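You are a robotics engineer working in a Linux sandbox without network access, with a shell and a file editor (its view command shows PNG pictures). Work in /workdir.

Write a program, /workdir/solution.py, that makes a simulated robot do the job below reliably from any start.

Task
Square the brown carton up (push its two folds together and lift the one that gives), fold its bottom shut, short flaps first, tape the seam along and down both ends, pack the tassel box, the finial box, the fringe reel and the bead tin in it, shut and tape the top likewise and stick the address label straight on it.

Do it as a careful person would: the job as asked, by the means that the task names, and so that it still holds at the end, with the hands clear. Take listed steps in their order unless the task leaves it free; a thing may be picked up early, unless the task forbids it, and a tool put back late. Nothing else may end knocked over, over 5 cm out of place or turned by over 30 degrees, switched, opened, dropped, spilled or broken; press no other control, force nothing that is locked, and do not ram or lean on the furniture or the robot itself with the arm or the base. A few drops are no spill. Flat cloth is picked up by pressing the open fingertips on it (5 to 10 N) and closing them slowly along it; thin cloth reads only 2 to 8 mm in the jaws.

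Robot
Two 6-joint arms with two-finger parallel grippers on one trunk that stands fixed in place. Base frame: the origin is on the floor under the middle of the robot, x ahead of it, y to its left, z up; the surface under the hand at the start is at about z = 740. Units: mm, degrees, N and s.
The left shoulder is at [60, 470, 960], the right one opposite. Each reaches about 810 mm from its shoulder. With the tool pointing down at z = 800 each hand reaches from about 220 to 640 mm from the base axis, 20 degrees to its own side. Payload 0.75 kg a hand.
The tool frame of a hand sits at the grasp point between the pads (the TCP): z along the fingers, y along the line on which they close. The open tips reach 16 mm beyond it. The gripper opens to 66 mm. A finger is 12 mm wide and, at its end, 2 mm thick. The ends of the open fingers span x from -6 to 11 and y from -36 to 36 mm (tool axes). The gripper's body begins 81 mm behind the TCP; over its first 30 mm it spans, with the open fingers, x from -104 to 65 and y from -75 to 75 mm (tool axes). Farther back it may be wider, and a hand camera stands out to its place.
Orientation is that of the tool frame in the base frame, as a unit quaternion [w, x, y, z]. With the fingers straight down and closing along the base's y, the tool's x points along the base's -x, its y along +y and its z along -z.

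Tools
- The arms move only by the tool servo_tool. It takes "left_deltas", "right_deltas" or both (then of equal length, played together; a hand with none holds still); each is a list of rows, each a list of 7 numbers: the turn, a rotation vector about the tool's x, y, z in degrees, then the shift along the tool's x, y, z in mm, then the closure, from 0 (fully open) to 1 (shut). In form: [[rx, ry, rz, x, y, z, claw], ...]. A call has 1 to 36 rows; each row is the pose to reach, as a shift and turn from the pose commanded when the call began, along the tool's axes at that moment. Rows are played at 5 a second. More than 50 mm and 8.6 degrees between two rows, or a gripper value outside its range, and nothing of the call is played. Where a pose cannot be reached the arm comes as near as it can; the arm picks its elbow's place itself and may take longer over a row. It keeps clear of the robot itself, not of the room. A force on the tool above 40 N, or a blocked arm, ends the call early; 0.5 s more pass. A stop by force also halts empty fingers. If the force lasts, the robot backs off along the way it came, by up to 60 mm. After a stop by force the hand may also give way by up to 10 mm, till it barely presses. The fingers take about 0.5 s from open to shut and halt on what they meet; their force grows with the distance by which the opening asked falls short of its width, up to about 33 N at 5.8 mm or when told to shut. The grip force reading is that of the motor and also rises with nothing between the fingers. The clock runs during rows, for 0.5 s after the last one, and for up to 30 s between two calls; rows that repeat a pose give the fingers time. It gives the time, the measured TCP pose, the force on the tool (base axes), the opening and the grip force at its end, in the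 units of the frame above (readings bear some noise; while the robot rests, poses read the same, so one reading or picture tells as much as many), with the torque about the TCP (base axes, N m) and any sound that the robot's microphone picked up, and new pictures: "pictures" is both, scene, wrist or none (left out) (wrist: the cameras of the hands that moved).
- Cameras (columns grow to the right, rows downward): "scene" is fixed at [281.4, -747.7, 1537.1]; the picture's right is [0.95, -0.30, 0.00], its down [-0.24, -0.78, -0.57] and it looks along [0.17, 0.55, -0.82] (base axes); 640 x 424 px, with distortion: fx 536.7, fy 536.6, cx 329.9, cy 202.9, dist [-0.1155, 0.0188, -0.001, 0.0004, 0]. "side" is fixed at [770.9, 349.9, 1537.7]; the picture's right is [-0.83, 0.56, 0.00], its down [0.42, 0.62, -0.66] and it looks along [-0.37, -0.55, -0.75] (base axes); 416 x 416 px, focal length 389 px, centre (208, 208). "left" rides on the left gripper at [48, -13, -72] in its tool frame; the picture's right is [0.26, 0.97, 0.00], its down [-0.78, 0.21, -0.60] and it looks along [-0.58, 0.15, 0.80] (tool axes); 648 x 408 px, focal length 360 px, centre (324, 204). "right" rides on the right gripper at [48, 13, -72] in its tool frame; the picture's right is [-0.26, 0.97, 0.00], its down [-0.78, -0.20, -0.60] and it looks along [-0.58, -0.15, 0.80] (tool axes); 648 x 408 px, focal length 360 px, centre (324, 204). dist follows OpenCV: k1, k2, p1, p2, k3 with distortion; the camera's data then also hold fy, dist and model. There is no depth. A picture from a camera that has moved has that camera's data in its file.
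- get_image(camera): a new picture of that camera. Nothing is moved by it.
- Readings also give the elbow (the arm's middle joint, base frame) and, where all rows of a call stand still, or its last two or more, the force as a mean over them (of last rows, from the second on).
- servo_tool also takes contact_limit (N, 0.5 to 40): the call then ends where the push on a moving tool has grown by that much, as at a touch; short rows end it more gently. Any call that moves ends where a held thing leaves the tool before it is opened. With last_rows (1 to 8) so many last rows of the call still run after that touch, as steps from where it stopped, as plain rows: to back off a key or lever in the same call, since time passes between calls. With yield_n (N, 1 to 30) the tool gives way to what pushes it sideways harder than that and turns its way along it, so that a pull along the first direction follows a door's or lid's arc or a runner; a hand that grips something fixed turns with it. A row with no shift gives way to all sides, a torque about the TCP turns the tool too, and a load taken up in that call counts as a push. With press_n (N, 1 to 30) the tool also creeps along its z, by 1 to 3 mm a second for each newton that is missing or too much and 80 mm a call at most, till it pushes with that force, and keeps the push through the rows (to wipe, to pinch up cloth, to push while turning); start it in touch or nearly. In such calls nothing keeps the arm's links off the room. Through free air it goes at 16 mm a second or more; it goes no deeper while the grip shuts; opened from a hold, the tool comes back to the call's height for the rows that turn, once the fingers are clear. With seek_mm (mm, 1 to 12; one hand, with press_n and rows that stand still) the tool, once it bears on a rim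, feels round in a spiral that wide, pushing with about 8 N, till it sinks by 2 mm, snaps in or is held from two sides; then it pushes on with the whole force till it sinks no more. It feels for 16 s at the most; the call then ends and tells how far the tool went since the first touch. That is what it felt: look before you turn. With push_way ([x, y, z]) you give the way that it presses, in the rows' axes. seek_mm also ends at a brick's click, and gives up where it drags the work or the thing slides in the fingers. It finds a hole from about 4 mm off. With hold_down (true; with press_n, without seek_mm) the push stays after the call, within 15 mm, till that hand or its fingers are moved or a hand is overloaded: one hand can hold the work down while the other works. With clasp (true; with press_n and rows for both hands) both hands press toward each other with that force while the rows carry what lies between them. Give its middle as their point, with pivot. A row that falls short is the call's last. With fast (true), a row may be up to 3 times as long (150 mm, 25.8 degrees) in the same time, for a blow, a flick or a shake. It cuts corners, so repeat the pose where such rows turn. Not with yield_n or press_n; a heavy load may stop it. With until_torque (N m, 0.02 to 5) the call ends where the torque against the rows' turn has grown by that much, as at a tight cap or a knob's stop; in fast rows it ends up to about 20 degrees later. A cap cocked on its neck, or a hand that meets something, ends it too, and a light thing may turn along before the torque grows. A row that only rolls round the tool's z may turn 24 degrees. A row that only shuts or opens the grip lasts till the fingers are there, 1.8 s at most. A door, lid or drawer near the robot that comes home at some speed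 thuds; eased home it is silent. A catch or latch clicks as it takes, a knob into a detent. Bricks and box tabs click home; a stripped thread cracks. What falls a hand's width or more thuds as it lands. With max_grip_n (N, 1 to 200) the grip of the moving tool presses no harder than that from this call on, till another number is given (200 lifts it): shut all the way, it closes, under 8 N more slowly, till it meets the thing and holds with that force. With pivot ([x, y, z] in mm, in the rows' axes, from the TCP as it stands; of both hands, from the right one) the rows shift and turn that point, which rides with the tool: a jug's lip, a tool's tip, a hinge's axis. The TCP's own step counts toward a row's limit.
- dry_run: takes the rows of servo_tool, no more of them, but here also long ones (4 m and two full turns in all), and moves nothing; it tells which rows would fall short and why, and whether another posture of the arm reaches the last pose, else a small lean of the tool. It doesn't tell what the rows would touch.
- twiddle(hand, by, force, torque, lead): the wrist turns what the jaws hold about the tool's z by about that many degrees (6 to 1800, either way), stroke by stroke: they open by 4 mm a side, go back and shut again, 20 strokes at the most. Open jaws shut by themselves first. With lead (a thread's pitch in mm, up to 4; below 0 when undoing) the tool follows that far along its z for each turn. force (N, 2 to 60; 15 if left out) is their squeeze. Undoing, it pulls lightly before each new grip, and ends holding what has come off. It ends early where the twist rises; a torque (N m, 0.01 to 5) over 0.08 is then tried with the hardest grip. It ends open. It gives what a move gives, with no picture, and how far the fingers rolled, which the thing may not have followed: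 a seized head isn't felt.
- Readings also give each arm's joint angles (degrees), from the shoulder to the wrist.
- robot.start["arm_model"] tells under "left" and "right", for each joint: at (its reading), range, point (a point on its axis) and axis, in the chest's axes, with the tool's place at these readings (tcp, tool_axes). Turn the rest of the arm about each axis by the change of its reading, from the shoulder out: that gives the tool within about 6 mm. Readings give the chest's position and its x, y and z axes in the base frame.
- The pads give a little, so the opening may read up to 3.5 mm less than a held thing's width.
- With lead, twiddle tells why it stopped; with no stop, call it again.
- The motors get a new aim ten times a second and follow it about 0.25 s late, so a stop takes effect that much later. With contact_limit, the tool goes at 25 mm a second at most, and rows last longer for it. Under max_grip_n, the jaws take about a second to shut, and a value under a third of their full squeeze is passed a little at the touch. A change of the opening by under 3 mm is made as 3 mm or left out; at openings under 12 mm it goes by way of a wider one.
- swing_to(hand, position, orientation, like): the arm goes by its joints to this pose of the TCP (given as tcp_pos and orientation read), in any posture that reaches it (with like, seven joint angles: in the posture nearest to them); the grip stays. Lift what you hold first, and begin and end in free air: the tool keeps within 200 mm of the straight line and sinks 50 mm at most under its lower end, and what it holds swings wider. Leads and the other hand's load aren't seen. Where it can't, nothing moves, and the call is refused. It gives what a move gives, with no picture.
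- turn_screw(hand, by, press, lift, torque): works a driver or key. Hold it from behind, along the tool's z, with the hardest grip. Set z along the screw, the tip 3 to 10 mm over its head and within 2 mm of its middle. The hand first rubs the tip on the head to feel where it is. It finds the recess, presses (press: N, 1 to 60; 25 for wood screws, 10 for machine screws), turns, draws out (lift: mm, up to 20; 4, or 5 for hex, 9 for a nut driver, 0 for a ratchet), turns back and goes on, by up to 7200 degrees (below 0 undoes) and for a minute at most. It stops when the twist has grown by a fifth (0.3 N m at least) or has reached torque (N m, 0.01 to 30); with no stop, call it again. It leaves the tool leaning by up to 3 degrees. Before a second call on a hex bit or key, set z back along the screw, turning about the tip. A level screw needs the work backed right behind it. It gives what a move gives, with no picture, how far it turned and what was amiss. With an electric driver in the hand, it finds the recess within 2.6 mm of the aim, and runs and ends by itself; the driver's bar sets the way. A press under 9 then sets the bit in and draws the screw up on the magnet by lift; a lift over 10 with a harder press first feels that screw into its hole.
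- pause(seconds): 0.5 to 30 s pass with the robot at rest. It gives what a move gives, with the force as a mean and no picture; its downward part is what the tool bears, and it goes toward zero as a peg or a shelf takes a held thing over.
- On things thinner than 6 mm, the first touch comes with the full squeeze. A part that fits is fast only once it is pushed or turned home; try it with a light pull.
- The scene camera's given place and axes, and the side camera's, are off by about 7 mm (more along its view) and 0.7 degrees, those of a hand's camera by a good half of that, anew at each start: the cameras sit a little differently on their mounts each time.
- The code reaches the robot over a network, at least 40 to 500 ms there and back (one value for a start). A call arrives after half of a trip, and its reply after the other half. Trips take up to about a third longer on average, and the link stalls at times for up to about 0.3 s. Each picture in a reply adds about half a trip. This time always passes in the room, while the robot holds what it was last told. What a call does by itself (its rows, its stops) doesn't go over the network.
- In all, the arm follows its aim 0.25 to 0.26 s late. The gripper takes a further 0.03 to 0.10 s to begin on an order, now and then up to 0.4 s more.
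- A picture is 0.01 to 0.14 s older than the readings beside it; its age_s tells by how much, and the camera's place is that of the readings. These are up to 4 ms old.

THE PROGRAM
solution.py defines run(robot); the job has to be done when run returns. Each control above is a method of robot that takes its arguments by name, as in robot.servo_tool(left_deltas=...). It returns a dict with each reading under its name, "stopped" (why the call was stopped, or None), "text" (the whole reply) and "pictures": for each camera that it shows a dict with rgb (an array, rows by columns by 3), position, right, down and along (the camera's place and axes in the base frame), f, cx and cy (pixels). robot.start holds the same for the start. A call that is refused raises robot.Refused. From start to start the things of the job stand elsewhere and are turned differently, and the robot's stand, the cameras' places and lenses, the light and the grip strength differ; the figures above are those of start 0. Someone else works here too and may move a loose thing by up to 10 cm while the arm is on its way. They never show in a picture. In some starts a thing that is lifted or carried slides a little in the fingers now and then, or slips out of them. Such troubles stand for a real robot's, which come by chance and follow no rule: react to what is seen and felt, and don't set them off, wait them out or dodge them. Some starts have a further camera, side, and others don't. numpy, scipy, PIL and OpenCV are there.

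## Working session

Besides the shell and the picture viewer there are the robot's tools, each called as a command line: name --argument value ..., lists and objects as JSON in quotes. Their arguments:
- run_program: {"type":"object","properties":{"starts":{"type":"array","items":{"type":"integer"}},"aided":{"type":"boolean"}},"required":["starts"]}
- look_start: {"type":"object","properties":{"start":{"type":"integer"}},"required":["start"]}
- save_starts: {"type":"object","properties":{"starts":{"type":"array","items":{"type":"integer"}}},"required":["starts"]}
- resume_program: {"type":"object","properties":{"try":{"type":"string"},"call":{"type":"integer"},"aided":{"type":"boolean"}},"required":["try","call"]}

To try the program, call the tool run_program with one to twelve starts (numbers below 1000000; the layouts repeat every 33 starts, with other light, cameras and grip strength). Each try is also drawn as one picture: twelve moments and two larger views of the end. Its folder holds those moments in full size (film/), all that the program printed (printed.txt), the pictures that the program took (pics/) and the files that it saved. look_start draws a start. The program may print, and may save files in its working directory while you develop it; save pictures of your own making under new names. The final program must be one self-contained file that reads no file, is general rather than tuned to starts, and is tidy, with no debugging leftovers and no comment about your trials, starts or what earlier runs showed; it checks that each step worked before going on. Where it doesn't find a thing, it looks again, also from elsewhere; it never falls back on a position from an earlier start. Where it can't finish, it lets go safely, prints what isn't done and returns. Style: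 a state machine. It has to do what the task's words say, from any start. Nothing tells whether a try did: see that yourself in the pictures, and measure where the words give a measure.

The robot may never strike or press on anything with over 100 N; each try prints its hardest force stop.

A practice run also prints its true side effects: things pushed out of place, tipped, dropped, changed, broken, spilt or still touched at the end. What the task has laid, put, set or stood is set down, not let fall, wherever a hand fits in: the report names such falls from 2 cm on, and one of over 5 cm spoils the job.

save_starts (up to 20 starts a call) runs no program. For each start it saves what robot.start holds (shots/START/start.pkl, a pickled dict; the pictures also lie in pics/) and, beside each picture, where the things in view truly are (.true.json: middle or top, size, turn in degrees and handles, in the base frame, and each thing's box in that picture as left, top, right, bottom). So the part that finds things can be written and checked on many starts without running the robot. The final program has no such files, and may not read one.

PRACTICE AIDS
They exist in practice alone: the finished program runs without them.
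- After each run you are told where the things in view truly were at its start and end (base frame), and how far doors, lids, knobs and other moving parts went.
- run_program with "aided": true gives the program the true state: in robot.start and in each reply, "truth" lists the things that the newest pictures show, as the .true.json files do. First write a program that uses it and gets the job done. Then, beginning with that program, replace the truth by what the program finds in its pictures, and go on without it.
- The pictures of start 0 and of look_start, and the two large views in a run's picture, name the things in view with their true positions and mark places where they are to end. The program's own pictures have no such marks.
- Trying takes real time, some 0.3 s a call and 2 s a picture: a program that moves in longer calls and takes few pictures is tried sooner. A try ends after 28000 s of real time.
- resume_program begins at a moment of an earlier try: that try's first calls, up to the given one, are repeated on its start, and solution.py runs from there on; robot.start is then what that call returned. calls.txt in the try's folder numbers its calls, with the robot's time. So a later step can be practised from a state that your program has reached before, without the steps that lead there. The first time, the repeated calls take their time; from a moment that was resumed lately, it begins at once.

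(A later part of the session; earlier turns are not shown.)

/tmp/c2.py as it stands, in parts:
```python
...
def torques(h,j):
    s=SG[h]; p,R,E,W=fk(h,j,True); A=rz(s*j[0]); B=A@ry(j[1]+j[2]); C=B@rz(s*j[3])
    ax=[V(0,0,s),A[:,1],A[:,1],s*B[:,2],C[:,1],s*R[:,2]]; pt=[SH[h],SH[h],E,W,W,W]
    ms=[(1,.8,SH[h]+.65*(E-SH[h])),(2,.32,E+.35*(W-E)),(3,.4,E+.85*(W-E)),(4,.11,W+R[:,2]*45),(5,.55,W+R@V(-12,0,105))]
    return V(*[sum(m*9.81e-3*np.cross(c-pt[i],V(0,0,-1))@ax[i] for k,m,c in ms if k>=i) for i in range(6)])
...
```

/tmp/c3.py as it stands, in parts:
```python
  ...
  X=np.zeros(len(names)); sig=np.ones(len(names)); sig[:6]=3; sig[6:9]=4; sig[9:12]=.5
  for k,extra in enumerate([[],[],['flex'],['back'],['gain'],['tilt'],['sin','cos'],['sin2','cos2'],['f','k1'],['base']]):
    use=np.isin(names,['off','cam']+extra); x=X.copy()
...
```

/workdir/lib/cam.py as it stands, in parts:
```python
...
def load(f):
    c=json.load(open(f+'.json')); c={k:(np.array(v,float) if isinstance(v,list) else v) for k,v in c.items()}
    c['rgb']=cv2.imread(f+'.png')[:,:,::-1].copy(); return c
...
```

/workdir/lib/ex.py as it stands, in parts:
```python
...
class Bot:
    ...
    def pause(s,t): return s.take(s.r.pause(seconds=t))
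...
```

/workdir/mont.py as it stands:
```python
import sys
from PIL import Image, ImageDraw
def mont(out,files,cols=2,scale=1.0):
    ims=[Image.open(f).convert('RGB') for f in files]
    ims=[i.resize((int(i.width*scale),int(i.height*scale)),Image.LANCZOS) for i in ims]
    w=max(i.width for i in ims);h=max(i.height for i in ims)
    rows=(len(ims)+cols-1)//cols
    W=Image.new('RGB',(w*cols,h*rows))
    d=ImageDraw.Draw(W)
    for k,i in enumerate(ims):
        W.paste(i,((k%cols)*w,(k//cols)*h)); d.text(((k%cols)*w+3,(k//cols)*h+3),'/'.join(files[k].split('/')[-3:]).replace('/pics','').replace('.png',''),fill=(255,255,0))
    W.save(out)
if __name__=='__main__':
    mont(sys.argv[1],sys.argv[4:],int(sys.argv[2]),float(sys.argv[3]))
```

```bash
cd /workdir
cat > /tmp/s1.py <<'E'
exec(open('/tmp/c2.py').read().split('def tcam')[0])
for run in ('006_start18','006_start1'):
  log,pics,T=pickle.load(open(f'runs/{run}/cal.pkl','rb'))
  for hh in('right','left'):
    L=[l for l in log if l[0]==hh]
    JC=np.array([ik(hh,*l[4],near=l[1]) for l in L]); J=np.array([ik(hh,l[2],l[3],near=l[1]) for l in L]); TQ=np.array([torques(hh,j) for j in J])
    d=np.sign(np.diff(JC,axis=0)); E=(J-JC)[1:]; TQ=TQ[1:]
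    for k in range(6):
        A=np.c_[TQ[:,k],d[:,k],np.ones(len(d))]; x=np.linalg.lstsq(A,E[:,k],rcond=1e-3)[0]; print(run,hh,k,'k_grav,fric,const',x,'res',(E[:,k]-A@x).std().round(2),'tq range',TQ[:,k].min().round(1),TQ[:,k].max().round(1))
E
python3 /tmp/s1.py
```

```text
006_start18 right 0 k_grav,fric,const [ 0.   -0.27  0.09] res 0.15 tq range 0.0 0.0
006_start18 right 1 k_grav,fric,const [ 0.22 -0.63 -0.3 ] res 0.15 tq range 1.3 8.1
006_start18 right 2 k_grav,fric,const [ 0.16 -0.42  0.03] res 0.22 tq range 1.5 3.4
006_start18 right 3 k_grav,fric,const [ 0.91 -0.15 -0.08] res 0.13 tq range -0.4 0.5
006_start18 right 4 k_grav,fric,const [ 0.49 -0.11 -0.01] res 0.23 tq range -0.5 0.2
006_start18 right 5 k_grav,fric,const [-0.78 -0.17  0.04] res 0.16 tq range -0.0 0.0
006_start18 left 0 k_grav,fric,const [ 0.   -0.23 -0.  ] res 0.15 tq range 0.0 0.0
006_start18 left 1 k_grav,fric,const [ 0.19 -0.68 -0.12] res 0.14 tq range 3.2 8.6
006_start18 left 2 k_grav,fric,const [ 0.23 -0.33 -0.24] res 0.2 tq range 1.3 3.6
006_start18 left 3 k_grav,fric,const [ 0.95 -0.04 -0.09] res 0.2 tq range -0.6 0.3
006_start18 left 4 k_grav,fric,const [ 0.63 -0.05  0.01] res 0.16 tq range -0.6 0.3
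006_start18 left 5 k_grav,fric,const [ 1.09 -0.32  0.09] res 0.16 tq range -0.0 0.1
006_start1 right 0 k_grav,fric,const [ 0.   -0.28 -0.01] res 0.13 tq range 0.0 0.0
006_start1 right 1 k_grav,fric,const [ 0.17 -0.56 -0.04] res 0.19 tq range 1.3 8.0
006_start1 right 2 k_grav,fric,const [ 0.27 -0.45 -0.27] res 0.15 tq range 1.5 3.5
006_start1 right 3 k_grav,fric,const [ 0.88 -0.17 -0.03] res 0.22 tq range -0.4 0.5
006_start1 right 4 k_grav,fric,const [ 0.67 -0.02  0.02] res 0.15 tq range -0.5 0.3
006_start1 right 5 k_grav,fric,const [ 1.12 -0.39 -0.  ] res 0.2 tq range -0.0 0.0
006_start1 left 0 k_grav,fric,const [ 0.   -0.15  0.  ] res 0.14 tq range 0.0 0.0
006_start1 left 1 k_grav,fric,const [ 0.25 -0.7  -0.5 ] res 0.13 tq range 2.2 8.5
006_start1 left 2 k_grav,fric,const [ 0.16 -0.38 -0.02] res 0.3 tq range 2.3 3.6
006_start1 left 3 k_grav,fric,const [ 0.88 -0.05 -0.21] res 0.12 tq range -0.6 0.4
006_start1 left 4 k_grav,fric,const [ 0.63 -0.1   0.02] res 0.23 tq range -0.4 0.3
006_start1 left 5 k_grav,fric,const [-0.69 -0.32  0.11] res 0.27 tq range -0.0 0.1
```

```bash
cd /workdir; cat > /tmp/s2.py <<'E'
exec(open('/tmp/c2.py').read().split('def tcam')[0])
np.set_printoptions(precision=3)
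def jac(h,j):
    s=SG[h]; p,R,E,W=fk(h,j,True); A=rz(s*j[0]); B=A@ry(j[1]+j[2]); C=B@rz(s*j[3])
    ax=[V(0,0,s),A[:,1],A[:,1],s*B[:,2],C[:,1],s*R[:,2]]; pt=[SH[h],SH[h],E,W,W,W]
    return np.array([np.r_[np.cross(a,p-q)/1000,a] for a,q in zip(ax,pt)])
Es=[];Ts=[];Gs=[];Ds=[]
for run in ('006_start18','006_start1'):
  log,pics,T=pickle.load(open(f'runs/{run}/cal.pkl','rb'))
  for hh in('right','left'):
    L=[l for l in log if l[0]==hh]
    JC=np.array([ik(hh,*l[4],near=l[1]) for l in L]); J=np.array([ik(hh,l[2],l[3],near=l[1]) for l in L])
    Es+=list(J-JC); Gs+=[torques(hh,j) for j in J]; Ts+=[jac(hh,j)@np.r_[l[6],l[7]] for j,l in zip(J,L)]; Ds+=list(np.sign(np.diff(JC,axis=0,prepend=JC[:1])))
Es,Ts,Gs,Ds=map(np.array,(Es,Ts,Gs,Ds))
for k in range(6):
    A=np.c_[Ts[:,k],Gs[:,k],np.ones(len(Es))]; x=np.linalg.lstsq(A,Es[:,k],rcond=1e-4)[0]; print(k,'deg/Nm ext, grav, const',x,(Es[:,k]-A@x).std().round(2))
    A=np.c_[Ds[:,k],Gs[:,k],Ds[:,k]*abs(Gs[:,k]),np.ones(len(Es))]; x=np.linalg.lstsq(A,Es[:,k],rcond=1e-4)[0]; print('     fric,grav,fric*grav,const',x,(Es[:,k]-A@x).std().round(2), 'T fric',np.median(Ts[:,k]*Ds[:,k]))
E
python3 /tmp/s2.py
```

```text
0 deg/Nm ext, grav, const [0.004 0.    0.03 ] 0.27
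     fric,grav,fric*grav,const [-0.23   0.     0.     0.025] 0.16 T fric 0.0
1 deg/Nm ext, grav, const [0.32  0.051 0.529] 0.54
     fric,grav,fric*grav,const [-0.243  0.161 -0.067  0.018] 0.21 T fric -0.4666072551486436
2 deg/Nm ext, grav, const [ 0.151  0.209 -0.148] 0.27
     fric,grav,fric*grav,const [-0.591  0.162  0.066  0.032] 0.25 T fric -1.9578426205652733
3 deg/Nm ext, grav, const [ 0.047  1.017 -0.095] 0.22
     fric,grav,fric*grav,const [-0.116  0.892  0.023 -0.102] 0.19 T fric 0.1041830896766471
4 deg/Nm ext, grav, const [-0.014  0.64   0.009] 0.21
     fric,grav,fric*grav,const [-0.052  0.619 -0.07   0.01 ] 0.21 T fric 0.958195366185852
5 deg/Nm ext, grav, const [2.609 0.723 0.085] 0.23
     fric,grav,fric*grav,const [-0.267  0.538 -1.133  0.054] 0.23 T fric -0.09130417941719164
```

```bash
cd /workdir; mkdir -p src dev; cat > src/10_geometry.py <<'E'
import numpy as np
import cv2
from scipy.ndimage import map_coordinates
from scipy.optimize import least_squares
from scipy.spatial.transform import Rotation

# ---------------------------------------------------------------- geometry

TABLE = 740.0
HANDS = ("left", "right")
UP = np.array([0.0, 0.0, 1.0])


def vec(*values):
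    return np.array(values, float)


def unit(v):
    return np.asarray(v, float) / np.linalg.norm(v)


def wrap(angle, period=360.0):
    return (angle + period / 2) % period - period / 2


def cos_sin(angle):
    return np.cos(np.radians(angle)), np.sin(np.radians(angle))


def heading(angle):
    return vec(*cos_sin(angle), 0)


def azimuth(v):
    return np.degrees(np.arctan2(v[1], v[0]))


def rot_x(angle):
    c, s = cos_sin(angle)
    return np.array([[1, 0, 0], [0, c, -s], [0, s, c]])


def rot_y(angle):
    c, s = cos_sin(angle)
    return np.array([[c, 0, s], [0, 1, 0], [-s, 0, c]])


def rot_z(angle):
    c, s = cos_sin(angle)
    return np.array([[c, -s, 0], [s, c, 0], [0, 0, 1]])


def turn(rotvec):
    return cv2.Rodrigues(np.radians(np.asarray(rotvec, float)))[0]


def rotvec_of(matrix):
    return np.degrees(Rotation.from_matrix(matrix).as_rotvec())


def from_quaternion(q):
    return Rotation.from_quat([q[1], q[2], q[3], q[0]]).as_matrix()


def to_quaternion(matrix):
    x, y, z, w = Rotation.from_matrix(matrix).as_quat()
    return [float(w), float(x), float(y), float(z)]


def axes_zy(z, y):
    """Axes with the given z, and y as near to the given one as it can be."""
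    z = unit(z)
    y = unit(np.asarray(y, float) - z * np.dot(y, z))
    return np.column_stack([np.cross(y, z), y, z])


def aim(towards, lean, roll=0.0):
    """Tool axes: fingers down, leaning towards an azimuth, then rolled."""
    return rot_z(towards) @ rot_y(180 - lean) @ rot_z(roll)


class Pose:
    """A place and axes; poses chain with @ and map points by being called."""

    def __init__(self, p, R=None):
        self.p = np.array(p, float)
        self.R = np.eye(3) if R is None else R

    def __matmul__(self, other):
        return Pose(self.p + self.R @ other.p, self.R @ other.R)

    def __call__(self, points):
        return np.asarray(points, float) @ self.R.T + self.p

    def inverse(self):
        return Pose(-self.R.T @ self.p, self.R.T)

    def shifted(self, by):
        return Pose(self.p + by, self.R)

    def blend(self, other, t):
        return Pose(self.p + t * (other.p - self.p), self.R @ turn(t * rotvec_of(self.R.T @ other.R)))

    def apart(self, other):
        return np.linalg.norm(other.p - self.p), np.linalg.norm(rotvec_of(self.R.T @ other.R))

    @property
    def yaw(self):
        return azimuth(self.R[:, 0])


class Trouble(Exception):
    """A step did not work."""
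E
cat > src/20_arms.py <<'E'
# ---------------------------------------------------------------- arms

UPPER_ARM = vec(60, 0, 300)
FOREARM = 300.0
HAND_LENGTH = 199.7
TIP = 16.0
OPENING = 66.0
JOINT_LOW = vec(-175, -104, 11.3, -175, -105, -175)
JOINT_HIGH = vec(175, 70, 178, 175, 126, 175)
GIVE = vec(0.3, 0.162, 0.165, 0.9, 0.62, 2.6)  # degrees that a joint yields to one N m
DRAG = vec(0.22, 0.55, 0.40, 0.11, 0.07, 0.27)  # degrees that it trails by its friction


class Way:
    """A waypoint of one hand; what is left out stays, except the push, which ends."""

    def __init__(self, pose=None, gap=None, push=(0, 0, 0)):
        self.pose, self.gap, self.push = pose, gap, vec(*push)


def tip_at(point, axes):
    """The TCP pose that has the fingertips at a point."""
    return Pose(vec(*point) - TIP * axes[:, 2], axes)


class Arm:
    """One arm: its kinematics, the errors of its readings and what it was last told."""

    def __init__(self, name):
        self.name = name
        self.side = 1 if name == "right" else -1
        self.shoulder = vec(60, -470 * self.side, 960)
        self.errors = np.zeros(15)  # joint zeros, base shift, camera shift, camera turn
        self.read = self.sent = self.goal = None
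        self.gap = self.gap_goal = OPENING
        self.force = np.zeros(3)
        self.push = np.zeros(3)
        self.trail = np.zeros(6)
        self.load = (0.0, np.zeros(3))  # weight in N and its place in the tool's axes

    def chain(self, q):
        """Joint axes, points on them and the TCP pose of the ideal arm."""
        s = self.side
        base = rot_z(s * q[0])
        elbow = self.shoulder + base @ rot_y(q[1]) @ UPPER_ARM
        fore = base @ rot_y(q[1] + q[2])
        wrist = elbow + FOREARM * fore[:, 2]
        rolled = fore @ rot_z(s * q[3])
        tool = rolled @ rot_y(q[4]) @ rot_z(s * q[5])
        axes = np.array([s * UP, base[:, 1], base[:, 1], s * fore[:, 2], rolled[:, 1], s * tool[:, 2]])
        points = np.array([self.shoulder, self.shoulder, elbow, wrist, wrist, wrist])
        return axes, points, Pose(wrist + HAND_LENGTH * tool[:, 2], tool)

    def forward(self, q):
        return self.chain(q)[2]

    def inverse(self, pose, near=None):
        """Joint angles of the ideal arm; beyond its reach, those of the stretched arm."""
        s = self.side
        w = pose.p - HAND_LENGTH * pose.R[:, 2] - self.shoulder
        upper = np.linalg.norm(UPPER_ARM)
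        kink = np.degrees(np.arctan2(UPPER_ARM[0], UPPER_ARM[2]))
        c = (w @ w - upper ** 2 - FOREARM ** 2) / (2 * upper * FOREARM)
        bend = np.arccos(np.clip(c, -1, 1))
        lift = np.arctan2(np.hypot(w[0], w[1]), w[2])
        lift -= np.arctan2(FOREARM * np.sin(bend), upper + FOREARM * np.cos(bend))
        yaw, q2, q3 = azimuth(w), np.degrees(lift) - kink, np.degrees(bend) + kink
        m = (rot_z(yaw) @ rot_y(q2 + q3)).T @ pose.R
        q4, q6 = azimuth(m[:, 2]), azimuth((-m[2, 0], m[2, 1]))
        q5 = np.degrees(np.arccos(np.clip(m[2, 2], -1, 1)))
        both = [vec(s * yaw, q2, q3, s * q4, q5, s * q6),
                vec(s * yaw, q2, q3, s * wrap(q4 + 180), -q5, s * wrap(q6 + 180))]
        if near is None:
            return min(both, key=lambda q: abs(q[3]))
        for q in both:
            q[[3, 5]] = near[[3, 5]] + wrap(q[[3, 5]] - near[[3, 5]])
        return min(both, key=lambda q: np.abs(q - near).sum())

    def true_pose(self, q, errors=None):
        errors = self.errors if errors is None else errors
        return self.forward(q + errors[:6]).shifted(errors[6:9])

    def joints_for(self, pose, near=None):
        """The joint readings at which the tool truly has this pose."""
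        zeros = self.errors[:6]
        return self.inverse(pose.shifted(-self.errors[6:9]), None if near is None else near + zeros) - zeros

    def room(self, pose, near=None):
        """Degrees left to the nearest joint limit at this pose; not over 0 if out of reach."""
        q = self.joints_for(pose, near)
        return min((q + self.errors[:6] - JOINT_LOW).min(), (q - JOINT_LOW).min(), (JOINT_HIGH - q).min())

    @property
    def pose(self):
        return self.true_pose(self.read)

    @property
    def aimed(self):
        return self.true_pose(self.goal)

    def command_for(self, q, trail, push):
        """The pose to ask for, so that the soft joints come to q and press with the push."""
        axes, points, tool = self.chain(q)
        shoulder, elbow, wrist = points[1:4]
        loads = [(1, -7.85 * UP, shoulder + 0.65 * (elbow - shoulder)),
                 (2, -3.14 * UP, elbow + 0.35 * (wrist - elbow)),
                 (3, -3.92 * UP, elbow + 0.85 * (wrist - elbow)),
                 (4, -1.08 * UP, wrist + 45 * tool.R[:, 2]),
                 (5, -5.40 * UP, wrist + tool.R @ vec(-12, 0, 105)),
                 (5, -self.load[0] * UP, tool(self.load[1])),
                 (5, -push, tool((0, 0, TIP)))]
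        torque = np.zeros(6)
        for last, force, place in loads:
            torque[:last + 1] += np.sum(np.cross(place - points, force) * axes, axis=1)[:last + 1] / 1000
        return self.forward(q - GIVE * torque + DRAG * trail)


class Robot:
    """Moves the hands along true poses in the base frame."""

    def __init__(self, link):
        self.link = link
        self.arms = {name: Arm(name) for name in HANDS}
        self.left, self.right = self.arms["left"], self.arms["right"]
        self.note(link.start)
        for arm in self.arms.values():
            arm.goal = arm.read

    def note(self, reply):
        for name, arm in self.arms.items():
            if name + "_tcp_pos" in reply:
                pose = Pose(reply[name + "_tcp_pos"], from_quaternion(reply[name + "_orientation"]))
                joints = np.delete(vec(*reply[name + "_joint angles"]), 2)
                arm.read, arm.read_pose = joints, pose
                arm.gap, arm.force = reply[name + "_finger_gap"], vec(*reply[name + "_ft_force"])
        return reply

    def swing(self, arm, q):
        """Goes by the joints through free air; also settles what the commanded pose is."""
        pose = arm.command_for(q, np.zeros(6), np.zeros(3))
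        try:
            reply = self.link.swing_to(hand=arm.name, position=pose.p.tolist(), orientation=to_quaternion(pose.R),
                                       like=np.insert(q, 2, 0).tolist())
        except self.link.Refused as why:
            raise Trouble(f"the {arm.name} arm cannot swing: {why}")
        self.note(reply)
        arm.sent, arm.goal, arm.trail, arm.push = pose, q, np.zeros(6), np.zeros(3)
        if reply["stopped"]:
            arm.sent, arm.goal = arm.read_pose, arm.read
            raise Trouble(reply["stopped"])

    def plan(self, legs, speed, spin):
        """Rows of (joints, gap, push) for each hand that the legs name."""
        arms = [arm for arm in self.arms.values() if any(arm.name in leg for leg in legs)]
        now = {arm.name: (arm.goal, arm.gap_goal, arm.push) for arm in arms}
        rows = []
        for leg in legs:
            count, ends = leg.get("rows", 1), {}
            for arm in arms:
                q, gap, push = now[arm.name]
                way = leg.get(arm.name, Way(push=push))
                start = arm.true_pose(q)
                target = start if way.pose is None else way.pose
                by_joints = not isinstance(target, Pose)
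                if by_joints:
                    track = [arm.true_pose(q + t * (target - q)) for t in np.linspace(0, 1, 9)]
                    shift, angle = 8 * np.max([a.apart(b) for a, b in zip(track, track[1:])], axis=0)
                else:
                    shift, angle = start.apart(target)
                count = max(count, 5 * shift / leg.get("speed", speed), 5 * angle / leg.get("spin", spin))
                ends[arm.name] = (start, target, by_joints, gap if way.gap is None else way.gap, way.push)
            count = int(np.ceil(count - 1e-6))
            begin = dict(now)
            for t in np.arange(1, count + 1) / count:
                for arm in arms:
                    start, target, by_joints, gap, push = ends[arm.name]
                    q0, gap0, push0 = begin[arm.name]
                    q = q0 + t * (target - q0) if by_joints else arm.joints_for(start.blend(target, t), now[arm.name][0])
                    if (q < JOINT_LOW - 4).any() or (q > JOINT_HIGH + 2).any():
                        raise Trouble(f"the {arm.name} arm cannot reach {np.round(arm.true_pose(q).p)}")
                    now[arm.name] = (q, gap0 + t * (gap - gap0), push0 + t * (push - push0))
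                rows.append(dict(now))
        return arms, rows

    def move(self, *legs, speed=150.0, spin=35.0, may_stop=False, **options):
        """Plays legs of the form {hand: Way}; a Way holds a pose or joint angles."""
        arms, rows = self.plan(legs, speed, spin)
        for first in range(0, len(rows), 36):
            deltas = {}
            for arm in arms:
                origin = arm.sent.inverse()
                deltas[arm.name + "_deltas"] = lines = []
                for q, gap, push in (row[arm.name] for row in rows[first:first + 36]):
                    arm.trail = np.clip(arm.trail + (q - arm.goal) / (0.5 * DRAG), -1, 1)
                    arm.goal, arm.gap_goal, arm.push = q, gap, push
                    arm.sent = arm.command_for(q, arm.trail, push)
                    step = origin @ arm.sent
                    lines.append([*rotvec_of(step.R).tolist(), *step.p.tolist(),
                                  float(np.clip(1 - gap / OPENING, 0, 1))])
            reply = self.note(self.link.servo_tool(**deltas, **options))
            if reply["stopped"]:
                for arm in arms:
                    arm.sent, arm.goal, arm.push = arm.read_pose, arm.read, np.zeros(3)
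                if not may_stop:
                    raise Trouble(reply["stopped"])
                break
        return reply

    def go(self, arm, *ways, **options):
        return self.move(*({arm.name: way if isinstance(way, Way) else Way(way)} for way in ways), **options)

    def set_gap(self, arm, gap, rows=3, **options):
        return self.move({arm.name: Way(gap=gap, push=arm.push)}, {"rows": rows}, **options)
E
cat > dev/dev.py <<'E'
# ---------------------------------------------------------------- dev helpers
import pickle, os, json
np.set_printoptions(precision=1,suppress=True,linewidth=200)
class Spy:
    "counts calls, keeps truth"
    def __init__(s,r): s.r=r; s.start=r.start; s.Refused=r.Refused; s.n=0; s.truth={}; s.fresh=set(); s.see(r.start); s.log=[]
    def see(s,r):
        if r.get('pictures'): s.fresh|={t['name'] for t in r.get('truth',[])}
        for t in r.get('truth',[]): s.truth[t['name']]=t
    def __getattr__(s,k):
        def f(**kw):
            s.n+=1; r=getattr(s.r,k)(**kw); s.see(r); s.last=r
            ex=[l for l in r['text'].split('\n') if not l.startswith(('time','left_','right_','chest','right joints','left joints','stops so far','taken'))]
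            if ex: print('   !',s.n,k,[e[:170] for e in ex])
            return r
        return f
class Dev:
    def __init__(s,robot,state=None,cal=None):
        s.spy=Spy(robot); s.mem={}
        if state:
            import glob
            st=pickle.load(open(glob.glob(f'/workdir/runs/{state[0]:03d}_*/st{state[1]}.pkl')[0],'rb')); s.spy.n=state[1]; s.spy.truth={**st['truth'],**s.spy.truth}; s.mem=st['mem']
            s.r=Robot.__new__(Robot); s.r.link=s.spy; s.r.arms={h:Arm(h) for h in HANDS}; s.r.left,s.r.right=s.r.arms['left'],s.r.arms['right']
            for h in HANDS: s.r.arms[h].__dict__.update(unpack(st['arms'][h]))
            s.mem=unpack(s.mem)
        else:
            s.r=Robot(s.spy)
            if cal is not None:
                C=json.load(open('/workdir/dev/cal.json'))[str(cal)]
                for h in HANDS: s.r.arms[h].errors=vec(*C[h])
            for a in s.r.arms.values(): s.r.swing(a,a.read)
    @property
    def T(s): return s.spy.truth
    def save(s,tag=''):
        pickle.dump({'arms':{h:pack(a.__dict__) for h,a in s.r.arms.items()},'truth':s.spy.truth,'mem':pack(s.mem)},open(f'st{s.spy.n}.pkl','wb')); print('== checkpoint',s.spy.n,tag)
    def show(s,hs=HANDS,tag=''):
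        for h in hs:
            a=s.r.arms[h]; print(f'[{s.spy.n}] {tag} {h[0]} tip',a.pose((0,0,TIP)),'err',a.pose.p-a.aimed.p,rotvec_of(a.pose.R@a.aimed.R.T),'F',a.force,'gap',a.gap,'j',a.read.round().astype(int))
    def pic(s,*cams,tag=None):
        out=[]
        for c in cams:
            p=s.spy.get_image(camera=c)['pictures'][c]; out.append(p)
            cv2.imwrite(f'd{s.spy.n:04d}_{c}_{tag or ""}.jpg',p['rgb'][:,:,::-1],[1,95])
        if tag is not None: s.carton(tag)
        return out
    def carton(s,tag=''):
        T=s.T; fr=s.spy.fresh; c=T.get('brown carton',{}); i=T.get('brown carton inside',{})
        o=' '.join(''.join(w[0] for w in n[13:].replace(' flap','').split())+f"={t['now']:.0f}" for n,t in sorted(T.items()) if 'now' in t and n in fr and n.startswith('brown'))
        print(f'[{s.spy.n}] {tag} F',*((c.get('centre'),c.get('yaw'),c.get('tilt')) if 'brown carton' in fr else '?'),'in',i.get('top'),i.get('yaw'),o); s.spy.fresh=set()
def pack(x):
    if isinstance(x,dict): return {k:pack(v) for k,v in x.items()}
    if isinstance(x,(list,tuple)): return type(x)(pack(v) for v in x)
    if type(x).__module__==Pose.__module__ and hasattr(x,'__dict__') and not callable(getattr(x,'__func__',None)): return {'__cls':type(x).__name__,'d':pack(x.__dict__)}
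    return x
def unpack(x):
    if isinstance(x,dict):
        if '__cls' in x:
            o=globals()[x['__cls']].__new__(globals()[x['__cls']]); o.__dict__.update(unpack(x['d'])); return o
        return {k:unpack(v) for k,v in x.items()}
    if isinstance(x,(list,tuple)): return type(x)(unpack(v) for v in x)
    return x
E
cat > mk.sh <<'E'
#!/bin/bash
# mk.sh file... : solution.py = core sources + dev helpers + the experiment file(s)
cd /workdir; for f in src/[1-8]*.py dev/dev.py "$@"; do cat $f; echo; echo; done > solution.py; python3 -m py_compile solution.py
E
cat > sh.sh <<'E'
#!/bin/bash
# sh.sh run cols scale regex [a,b]: montage of a run's dev pictures (d*.jpg) -> v/a.png
cd /workdir; R=$(ls -d runs/$1* | tail -1); python3 mont.py v/a.png $2 $3 $(ls $R/d*.jpg | grep -E "$4" | sed -n "${5:-1,100}p")
E
chmod +x mk.sh
cat >> /tmp/c3b.py <<'E'
src=open('/tmp/c3.py').read().replace("[[],[],['flex'],['back'],['gain'],['tilt'],['sin','cos'],['sin2','cos2'],['f','k1'],['base']]","[['base'],['base']]")+"\n  out.setdefault(run[9:],{})[h]=[*x[:6],*(x[names=='base']*3),*x[6:12]]\n"
out={}; exec(src); import json; json.dump(out,open('/workdir/dev/cal.json','w'))
for k in out:
  for h in out[k]: print(k,h,V(*out[k][h]))
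E
python3 /tmp/c3b.py | tail -4
cat > dev/e1.py <<'E'
def clear(d,spots):
    r=d.r; L=r.left
    for n,sp in spots:
        t=d.T[n]; c=vec(*t['centre']); c[2]=TABLE+18
        az=azimuth(c-L.shoulder)
        yaw=az+wrap(t['yaw']-az,180) if 'box' in n else az
        R=aim(yaw,10); R2=aim(azimuth(vec(*sp,0)-L.shoulder) if 'box' not in n else 0,10); c2=vec(*sp,c[2])
        r.go(L,Way(L.joints_for(Pose(c+UP*110,R)),gap=66),Pose(c+UP*40,R)); r.go(L,Pose(c,R),speed=60); d.show(['left'],n); r.set_gap(L,0,4,max_grip_n=12)
        r.go(L,Pose(c+UP*70,R),Pose(c2+UP*70,R2),Pose(c2+UP*15,R2)); r.go(L,Pose(c2,R2),speed=40); d.show(['left']); r.set_gap(L,66); r.go(L,Pose(c2+UP*100,R2))
def run(robot):
    d=Dev(robot,cal=18); r=d.r; L,R=r.left,r.right
    clear(d,[('tassel box',(300,360)),('fringe reel',(410,370))])
    d.save('cleared')
    c=vec(*d.T['brown carton']['centre']); X=c[0]-8; yl=c[1]+120; yh=c[1]-120
    RL=aim(-90,30); RR=aim(90,40)
    def both(l,rr,**k): r.move({'left':Way(tip_at(l,RL),**k),'right':Way(tip_at(rr,RR))},speed=60)
    r.move({'left':Way(L.joints_for(tip_at((X,yl+15,860),RL))),'right':Way(R.joints_for(tip_at((X,yh-185,860),RR)))})
    for z in (770,755,750,747,744):
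        both((X,yl+15,z),(X,yh-185,z)); d.show(tag=str(z))
    both((X,yl+15,748),(X,yh-185,748)); d.save()
    both((X,yl+1,748),(X,yh-163,748)); d.show(); d.pic('right','side',tag='push')
    for th0,th1 in ((2,12),(12,30),(30,60),(60,90),(90,110)):
        r.go(R,*[tip_at((X,yh-160*np.cos(np.radians(t))+3,743+160*np.sin(np.radians(t))),RR) for t in np.linspace(th0,th1,8)[1:]]); d.show(); d.pic('side',tag=str(th1)); d.save()
    r.go(R,R.aimed.shifted(vec(0,-200,30)),speed=75); d.pic('scene','side',tag='off')
    d.spy.pause(seconds=10); d.pic('side',tag='later')
E
./mk.sh dev/e1.py
```

```text
18 right [-0.3  -0.05  0.43  0.9   1.47 -0.98  8.04 -1.02  3.01  1.16  2.67 -0.19  0.11 -0.28 -0.1 ]
18 left [ 0.43  0.22  0.05 -1.59 -1.12  1.28 -2.17 -0.73  1.46  2.66  3.86 -1.22 -0.23 -0.29 -0.08]
1 right [ 1.06  0.31 -0.77 -3.53 -1.07  0.43 -7.38  2.98 -1.12 -0.17  1.19  4.3   0.33 -0.34 -0.  ]
1 left [-0.8   0.08 -0.52  3.01 -0.17  1.62 -0.14  2.35  0.31 -3.92  2.24  3.25 -0.32 -0.02 -0.06]
```

run_program --starts '[18]' --aided true

```text
start 18: the program ran to its end; ended at 71 s after 41 calls; force stops 0; side effects: order left bottom is still touched; picture: runs/007_start18/film.png
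truly, at the start (base frame, mm): brown carton middle [435.0, -115.0, 742.0], turned -90.0 degrees; tassel box middle [305.0, 103.0, 755.0], turned 164.0 degrees; brown carton inside top [390.0, -115.0, 828.0], turned -90.0 degrees; finial box middle [437.0, 223.0, 757.0], turned -154.0 degrees; fringe reel middle [431.0, 52.0, 759.0], turned 13.0 degrees; bead tin middle [343.0, 252.0, 757.0], turned -142.0 degrees; address label middle [540.0, 130.0, 815.0], turned -90.0 degrees; brown carton front bottom flap middle [341.0, -115.0, 742.0], turned to 0.0 degrees (shut 90.0, open 0.0); brown carton left wall middle [435.0, -80.0, 749.0], turned to 2.0 degrees (shut 90.0, open 0.0); brown carton left bottom flap middle [345.0, -80.0, 749.0], turned to 0.0 degrees (shut 90.0, open 0.0); brown carton back wall middle [435.0, -285.0, 752.0], turned to 178.0 degrees (shut 90.0, open 0.0); brown carton back bottom flap middle [341.0, -285.0, 752.0], turned to 0.0 degrees (shut 90.0, open 0.0); brown carton left top flap middle [525.0, -80.0, 749.0], turned to 0.0 degrees (shut 90.0, open 0.0); brown carton front top flap middle [529.0, -115.0, 742.0], turned to 0.0 degrees (shut 90.0, open 0.0); brown carton back top flap middle [529.0, -285.0, 752.0], turned to 0.0 degrees (shut 90.0, open 0.0); label feeder middle [566.0, 130.0, 777.0], turned -90.0 degrees
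truly, at the end (base frame, mm): brown carton middle [439.0, -112.0, 742.0], turned -92.0 degrees; tassel box middle [300.0, 361.0, 755.0], turned -180.0 degrees; brown carton inside top [394.0, -110.0, 828.0], turned -92.0 degrees; finial box middle [437.0, 223.0, 757.0], turned -154.0 degrees; fringe reel middle [416.0, 369.0, 759.0], turned 60.0 degrees; bead tin middle [343.0, 252.0, 757.0], turned -142.0 degrees; address label middle [540.0, 130.0, 815.0], turned -90.0 degrees; brown carton left wall middle [440.0, -76.0, 749.0], turned to 2.0 degrees (shut 90.0, open 0.0); brown carton left bottom flap middle [350.0, -73.0, 749.0], turned to 0.0 degrees (shut 90.0, open 0.0); brown carton left top flap middle [530.0, -80.0, 749.0], turned to 0.0 degrees (shut 90.0, open 0.0); brown carton front bottom flap middle [345.0, -108.0, 742.0], turned to 0.0 degrees (shut 90.0, open 0.0); brown carton front top flap middle [532.0, -115.0, 742.0], turned to -0.0 degrees (shut 90.0, open 0.0); label feeder middle [566.0, 130.0, 777.0], turned -90.0 degrees; brown carton back wall middle [432.0, -281.0, 752.0], turned to 178.0 degrees (shut 90.0, open 0.0); red tape gun middle [464.0, -531.0, 769.0], turned 0.0 degrees; brown carton back bottom flap middle [339.0, -278.0, 752.0], turned to 0.0 degrees (shut 90.0, open 0.0)
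truly, parts that move: brown carton front bottom flap turns from 90 (shut) to 0 (open) degrees: 0 at the start, 0 to 0 on the way, 0 at the end; brown carton left wall turns from 90 (shut) to 0 (open) degrees: 2 at the start, 2 to 2 on the way, 2 at the end; brown carton left bottom flap turns from 90 (shut) to 0 (open) degrees: 0 at the start, 0 to 0 on the way, 0 at the end; brown carton back wall turns from 90 (shut) to 0 (open) degrees: 178 at the start, 178 to 178 on the way, 178 at the end; brown carton back bottom flap turns from 90 (shut) to 0 (open) degrees: 0 at the start, 0 to 0 on the way, 0 at the end; brown carton left top flap turns from 90 (shut) to 0 (open) degrees: 0 at the start, 0 to 0 on the way, 0 at the end; brown carton front top flap turns from 90 (shut) to 0 (open) degrees: 0 at the start, 0 to 0 on the way, -0 at the end; brown carton back top flap turns from 90 (shut) to 0 (open) degrees: 0 at the start, 0 to 0 on the way, 0 at the end
 76  37  39 -72]
[24]  r tip [ 438.  -405.7  757.9] err [10.4 -7.7  9.9] [-0.2 -2.1 -1.2] F [ 3.1 -5.5  8.1] gap 66.0 j [ -11   33  116   53   51 -142]
[26] push F [435.0, -115.0, 742.0] -90.0 0 in [390.0, -115.0, 828.0] -90.0 bb=0 bt=0 bw=178 fb=0 ft=0 lb=0 lt=0 lw=2 rb=-0 rt=-0 rw=2
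[27]  l tip [427.8   5.7 750.2] err [ 0.7 -0.3  2.2] [-0.1 -0.1  0.3] F [-8.4  9.1  3.5] gap 65.6 j [ 44  49  76  37  39 -72]
[27]  r tip [ 427.7 -388.3  775. ] err [ 0.7  0.1 -1.3] [ 0.1  0.1 -0.2] F [ 6.8 -2.6 -6.8] gap 66.0 j [  -9   30  117   51   52 -138]
[28] 12 F [438.0, -110.0, 742.0] -92.0 0 in [394.0, -108.0, 828.0] -92.0 bw=178 fb=0 lb=0 lt=0 lw=2 rb=-0 rt=-0 rw=2
== checkpoint 28 
[29]  l tip [427.9   5.5 749.8] err [ 0.9 -0.5  1.8] [-0.1 -0.1  0.3] F [-7.3  7.7  4.7] gap 65.6 j [ 44  50  76  37  39 -72]
[29]  r tip [ 428.  -371.4  821.7] err [ 1.  -0.8 -1.3] [ 0.   0.1 -0.1] F [ 7.8 -1.5 -5. ] gap 66.0 j [  -6   22  117   49   56 -130]
[30] 30 F [438.0, -110.0, 742.0] -92.0 0 in [394.0, -109.0, 828.0] -92.0 bb=0 bw=178 fb=0 lb=0 lt=0 lw=2 rb=-0 rt=-0 rw=2
== checkpoint 30 
[31]  l tip [428.4   5.1 750.3] err [ 1.3 -0.9  2.3] [-0.2 -0.2  0.3] F [-6.1  7.   3.3] gap 65.6 j [ 44  50  75  37  39 -72]
[31]  r tip [ 426.6 -312.3  880.2] err [-0.4 -0.3 -1.3] [-0.   0.3 -0.1] F [-1.2 -0.8 -5.1] gap 66.0 j [   4   14  116   48   57 -115]
[32] 60 F [438.0, -110.0, 742.0] -92.0 0 in [394.0, -109.0, 828.0] -92.0 bb=0 bw=178 fb=0 ft=0 lb=0 lt=0 lw=2 rb=-0 rw=2
== checkpoint 32 
[33]  l tip [428.4   5.1 750.3] err [ 1.3 -0.9  2.3] [-0.2 -0.2  0.3] F [-5.5  6.3  3. ] gap 65.6 j [ 44  50  75  37  39 -72]
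[33]  r tip [ 425.9 -231.5  901.6] err [-1.   0.5 -1.5] [0.  0.1 0.2] F [-8.1 -3.2  0.7] gap 66.0 j [  16   14  112   49   53 -104]
[34] 90 F [438.0, -111.0, 742.0] -92.0 0 in [394.0, -109.0, 828.0] -92.0 bb=0 bw=178 fb=0 ft=0 lb=0 lt=0 lw=2 rw=2
== checkpoint 34 
[35]  l tip [428.4   5.1 750.3] err [ 1.3 -0.9  2.3] [-0.2 -0.2  0.3] F [-5.1  5.2  3.7] gap 65.6 j [ 44  50  75  37  39 -72]
[35]  r tip [ 426.5 -178.   892.4] err [-0.5 -0.7 -0.9] [-0.4  0.1  0.1] F [-8.  -4.3  0.8] gap 66.0 j [ 24  17 108  50  48 -98]
[36] 110 F [439.0, -111.0, 742.0] -92.0 0 in [394.0, -109.0, 828.0] -92.0 bb=0 bw=178 fb=0 ft=0 lb=0 lt=0 lw=2 rw=2
== checkpoint 36 
[39] off F [439.0, -111.0, 742.0] -92.0 0 in [394.0, -109.0, 828.0] -92.0 bw=178 fb=0 ft=0 lb=0 lt=0 lw=2 rb=-0 rw=2
[41] later F [439.0, -112.0, 742.0] -92.0 0 in [394.0, -110.0, 828.0] -92.0 bw=178 fb=0 ft=-0 lb=0 lt=0 lw=2 rb=-0 rw=2
```

```bash
cd /workdir; head -22 runs/007*/printed.txt | cut -c1-170; ./sh.sh 007 2 1.3 . 1,4
```

```text
[4] tassel box l tip [306.5 102.2 742.8] err [-1.1 -0.   0.5] [ 0.   0.1 -0.3] F [0.4 2.6 9.7] gap 65.8 j [ 59  33 105 -10  36  51]
[7]  l tip [302.  360.9 742. ] err [-0.6  0.9 -0.2] [ 0.1  0.6 -0.2] F [-2.1 -1.8 10.9] gap 46.9 j [ 27  14 146 -19  14  46]
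[11] fringe reel l tip [431.9  49.6 742.8] err [-0.9 -0.3  0.6] [ 0.   0.1 -0.5] F [-1.8  3.5  3.7] gap 65.8 j [48 50 71  2 50 -2]
[14]  l tip [412.3 369.8 741.4] err [-0.3  0.6 -0.8] [ 0.   0.2 -0. ] F [ 0.8 -0.1  8.3] gap 51.7 j [ 15  24 125   2  22  -2]
== checkpoint 16 cleared
[18] 770 l tip [427.3  20.8 770. ] err [0.3 0.7 0. ] [ 0.3  0.  -0.2] F [-1.8  2.5  3.7] gap 65.6 j [ 42  46  79  36  41 -73]
[18] 770 r tip [ 424.2 -419.6  769.5] err [-2.6  0.4 -0.5] [0.  0.5 0.3] F [-6.8  1.8  4.8] gap 66.0 j [ -13   32  116   48   55 -139]
[19] 755 l tip [427.9  20.  756.5] err [0.8 0.  1.5] [-0.  -0.2 -0.1] F [-0.4  0.6  2.1] gap 65.6 j [ 42  47  79  38  39 -75]
[19] 755 r tip [ 429.4 -419.   760.4] err [2.3 0.9 5.4] [ 0.4 -0.7  0.3] F [-8.3  1.  11.7] gap 65.6 j [ -13   33  115   50   54 -142]
[20] 750 l tip [426.5  21.  750.7] err [-0.4  0.9  0.8] [ 0.2  0.2 -0. ] F [-5.3  4.2  5. ] gap 65.6 j [ 42  48  79  38  39 -75]
[20] 750 r tip [ 431.8 -419.6  759.6] err [4.6 0.3 9.5] [ 0.5 -1.4  0.5] F [-10.9   1.7  17.9] gap 65.1 j [ -14   34  115   50   53 -143]
[21] 747 l tip [426.5  21.2 747.5] err [-0.4  1.1  0.5] [ 0.3  0.2 -0. ] F [-7.8  7.9  4.7] gap 65.6 j [ 42  48  79  38  39 -75]
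[21] 747 r tip [ 433.7 -419.4  759.2] err [ 6.4  0.4 12. ] [ 0.6 -1.9  0.6] F [-11.3   0.9  22.6] gap 65.1 j [ -14   34  114   50   53 -144]
[22] 744 l tip [429.3  19.1 746.4] err [ 2.2 -0.8  2.3] [-0.3 -0.5  0.2] F [-1.1  1.8  3.4] gap 65.6 j [ 42  48  79  39  38 -76]
[22] 744 r tip [ 436.  -419.8  758.8] err [ 8.6  0.  14.7] [ 0.8 -2.5  0.7] F [-10.6   1.4  26.9] gap 64.9 j [ -14   34  114   51   53 -144]
== checkpoint 23 
[24]  l tip [427.1   6.1 749.4] err [0.  0.1 1.4] [-0.1 -0.   0.3] F [-9.7  9.4  3.2] gap 65.6 j [ 44  49  76  37  39 -72]
[24]  r tip [ 438.  -405.7  757.9] err [10.4 -7.7  9.9] [-0.2 -2.1 -1.2] F [ 3.1 -5.5  8.1] gap 66.0 j [ -11   33  116   53   51 -142]
[26] push F [435.0, -115.0, 742.0] -90.0 0 in [390.0, -115.0, 828.0] -90.0 bb=0 bt=0 bw=178 fb=0 ft=0 lb=0 lt=0 lw=2 rb=-0 rt=-0 rw=2
[27]  l tip [427.8   5.7 750.2] err [ 0.7 -0.3  2.2] [-0.1 -0.1  0.3] F [-8.4  9.1  3.5] gap 65.6 j [ 44  49  76  37  39 -72]
[27]  r tip [ 427.7 -388.3  775. ] err [ 0.7  0.1 -1.3] [ 0.1  0.1 -0.2] F [ 6.8 -2.6 -6.8] gap 66.0 j [  -9   30  117   51   52 -138]
[28] 12 F [438.0, -110.0, 742.0] -92.0 0 in [394.0, -108.0, 828.0] -92.0 bw=178 fb=0 lb=0 lt=0 lw=2 rb=-0 rt=-0 rw=2
```

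View /workdir/v/a.png

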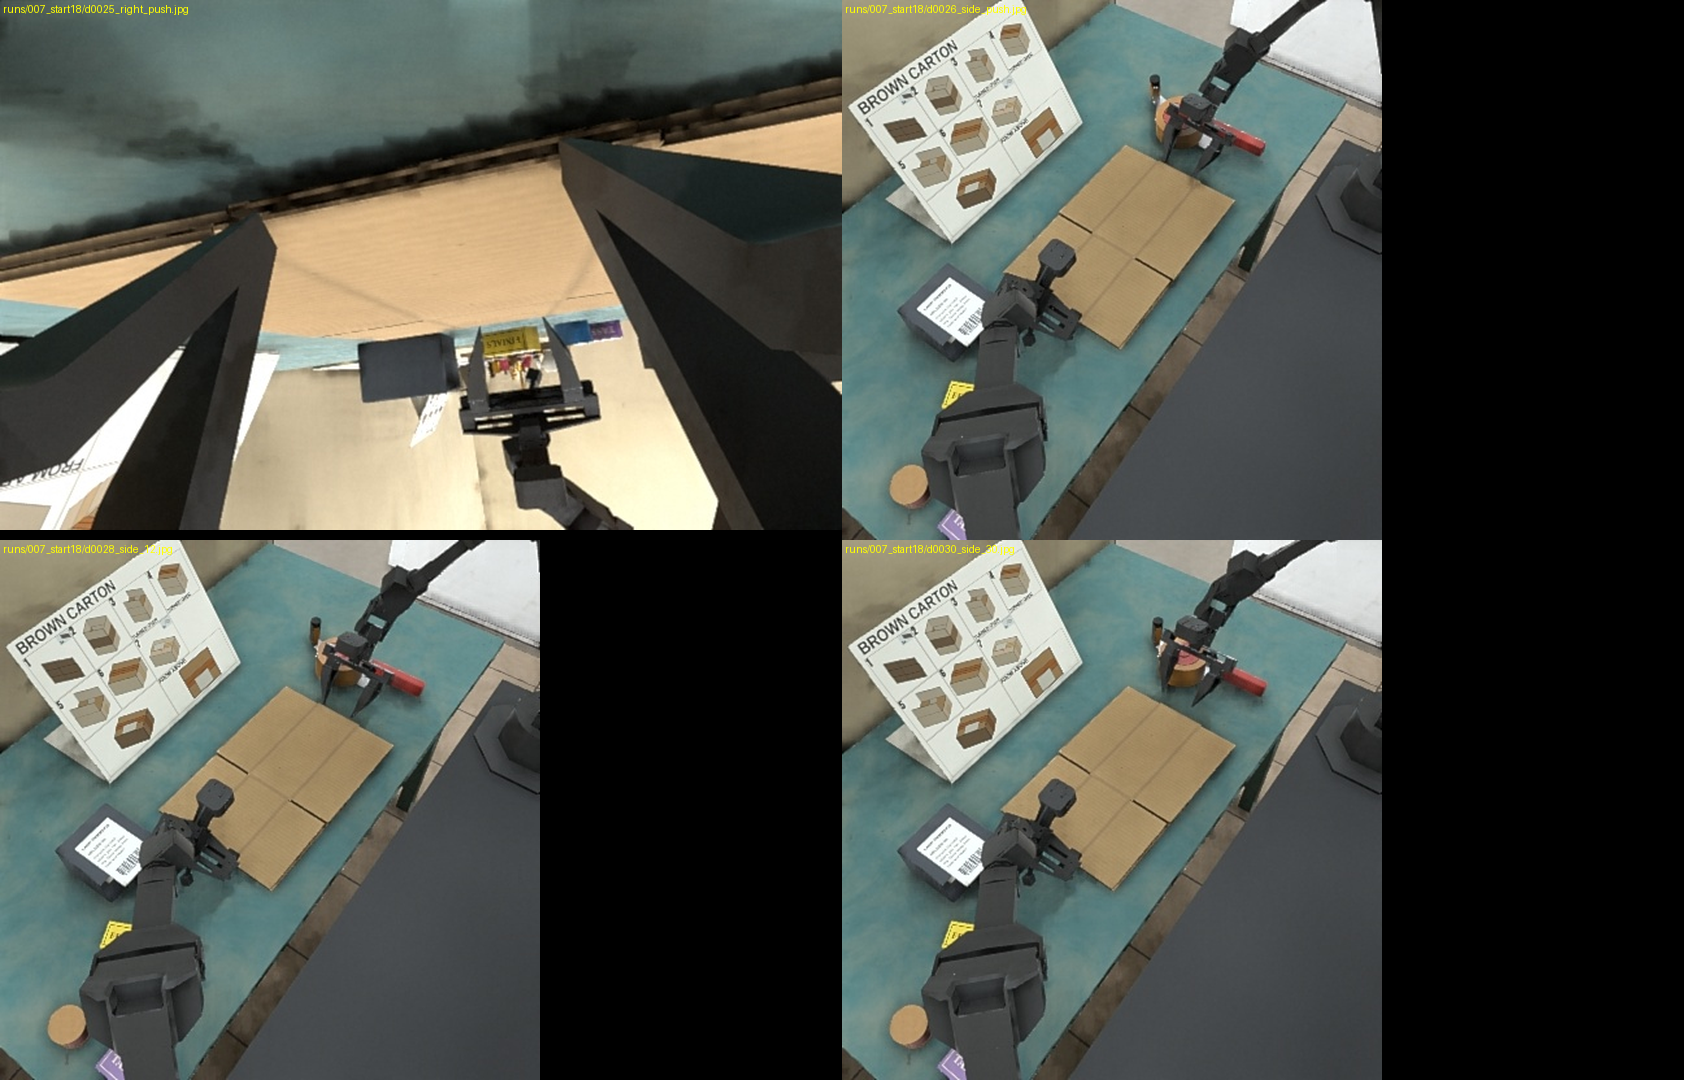

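```bash
cd /workdir; cat > dev/e1.py <<'E'
def run(robot):
    d=Dev(robot,state=(7,16)); r=d.r; L,R=r.left,r.right
    X=435; yl=5; yh=-235
    R0=aim(90,10)
    r.go(R,Way(R.joints_for(tip_at((X,yh-185,860),R0))),tip_at((X,yh-185,760),R0)); r.go(R,tip_at((X,yh-185,745),R0),speed=40); d.show(['right'])
    r.go(R,tip_at((X,yh-130,745),R0),speed=60); d.pic('side',tag='pushed')
    c=vec(*d.T['brown carton']['centre']); X=c[0]; yl=c[1]+120; yh=c[1]-120
    RL=aim(-90,25); RR=aim(90,35)
    def both(l,rr,**k): r.move({'left':Way(tip_at(l,RL),**k),'right':Way(tip_at(rr,RR))},speed=60)
    r.move({'left':Way(L.joints_for(tip_at((X-15,yl+15,860),RL)))})
    for z in (770,750,747,744):
        both((X-15,yl+15,z),(X,yh-185,z)); d.show(tag=str(z))
    both((X-15,yl+15,747),(X,yh-185,747)); d.save()
    both((X-15,yl+1,747),(X,yh-163,747)); d.show(); d.pic('right','side',tag='push')
    for th0,th1 in ((2,12),(12,30),(30,60),(60,90),(90,110)):
        r.go(R,*[tip_at((X,yh-160*np.cos(np.radians(t))+3,743+160*np.sin(np.radians(t))),RR) for t in np.linspace(th0,th1,8)[1:]]); d.show(['right']); d.pic('side',tag=str(th1)); d.save()
    r.go(R,R.aimed.shifted(vec(0,-200,30)),speed=75); d.pic('scene','side',tag='off')
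    d.spy.pause(seconds=10); d.pic('side',tag='later')
E
./mk.sh dev/e1.py
```

```text
(no output)
```

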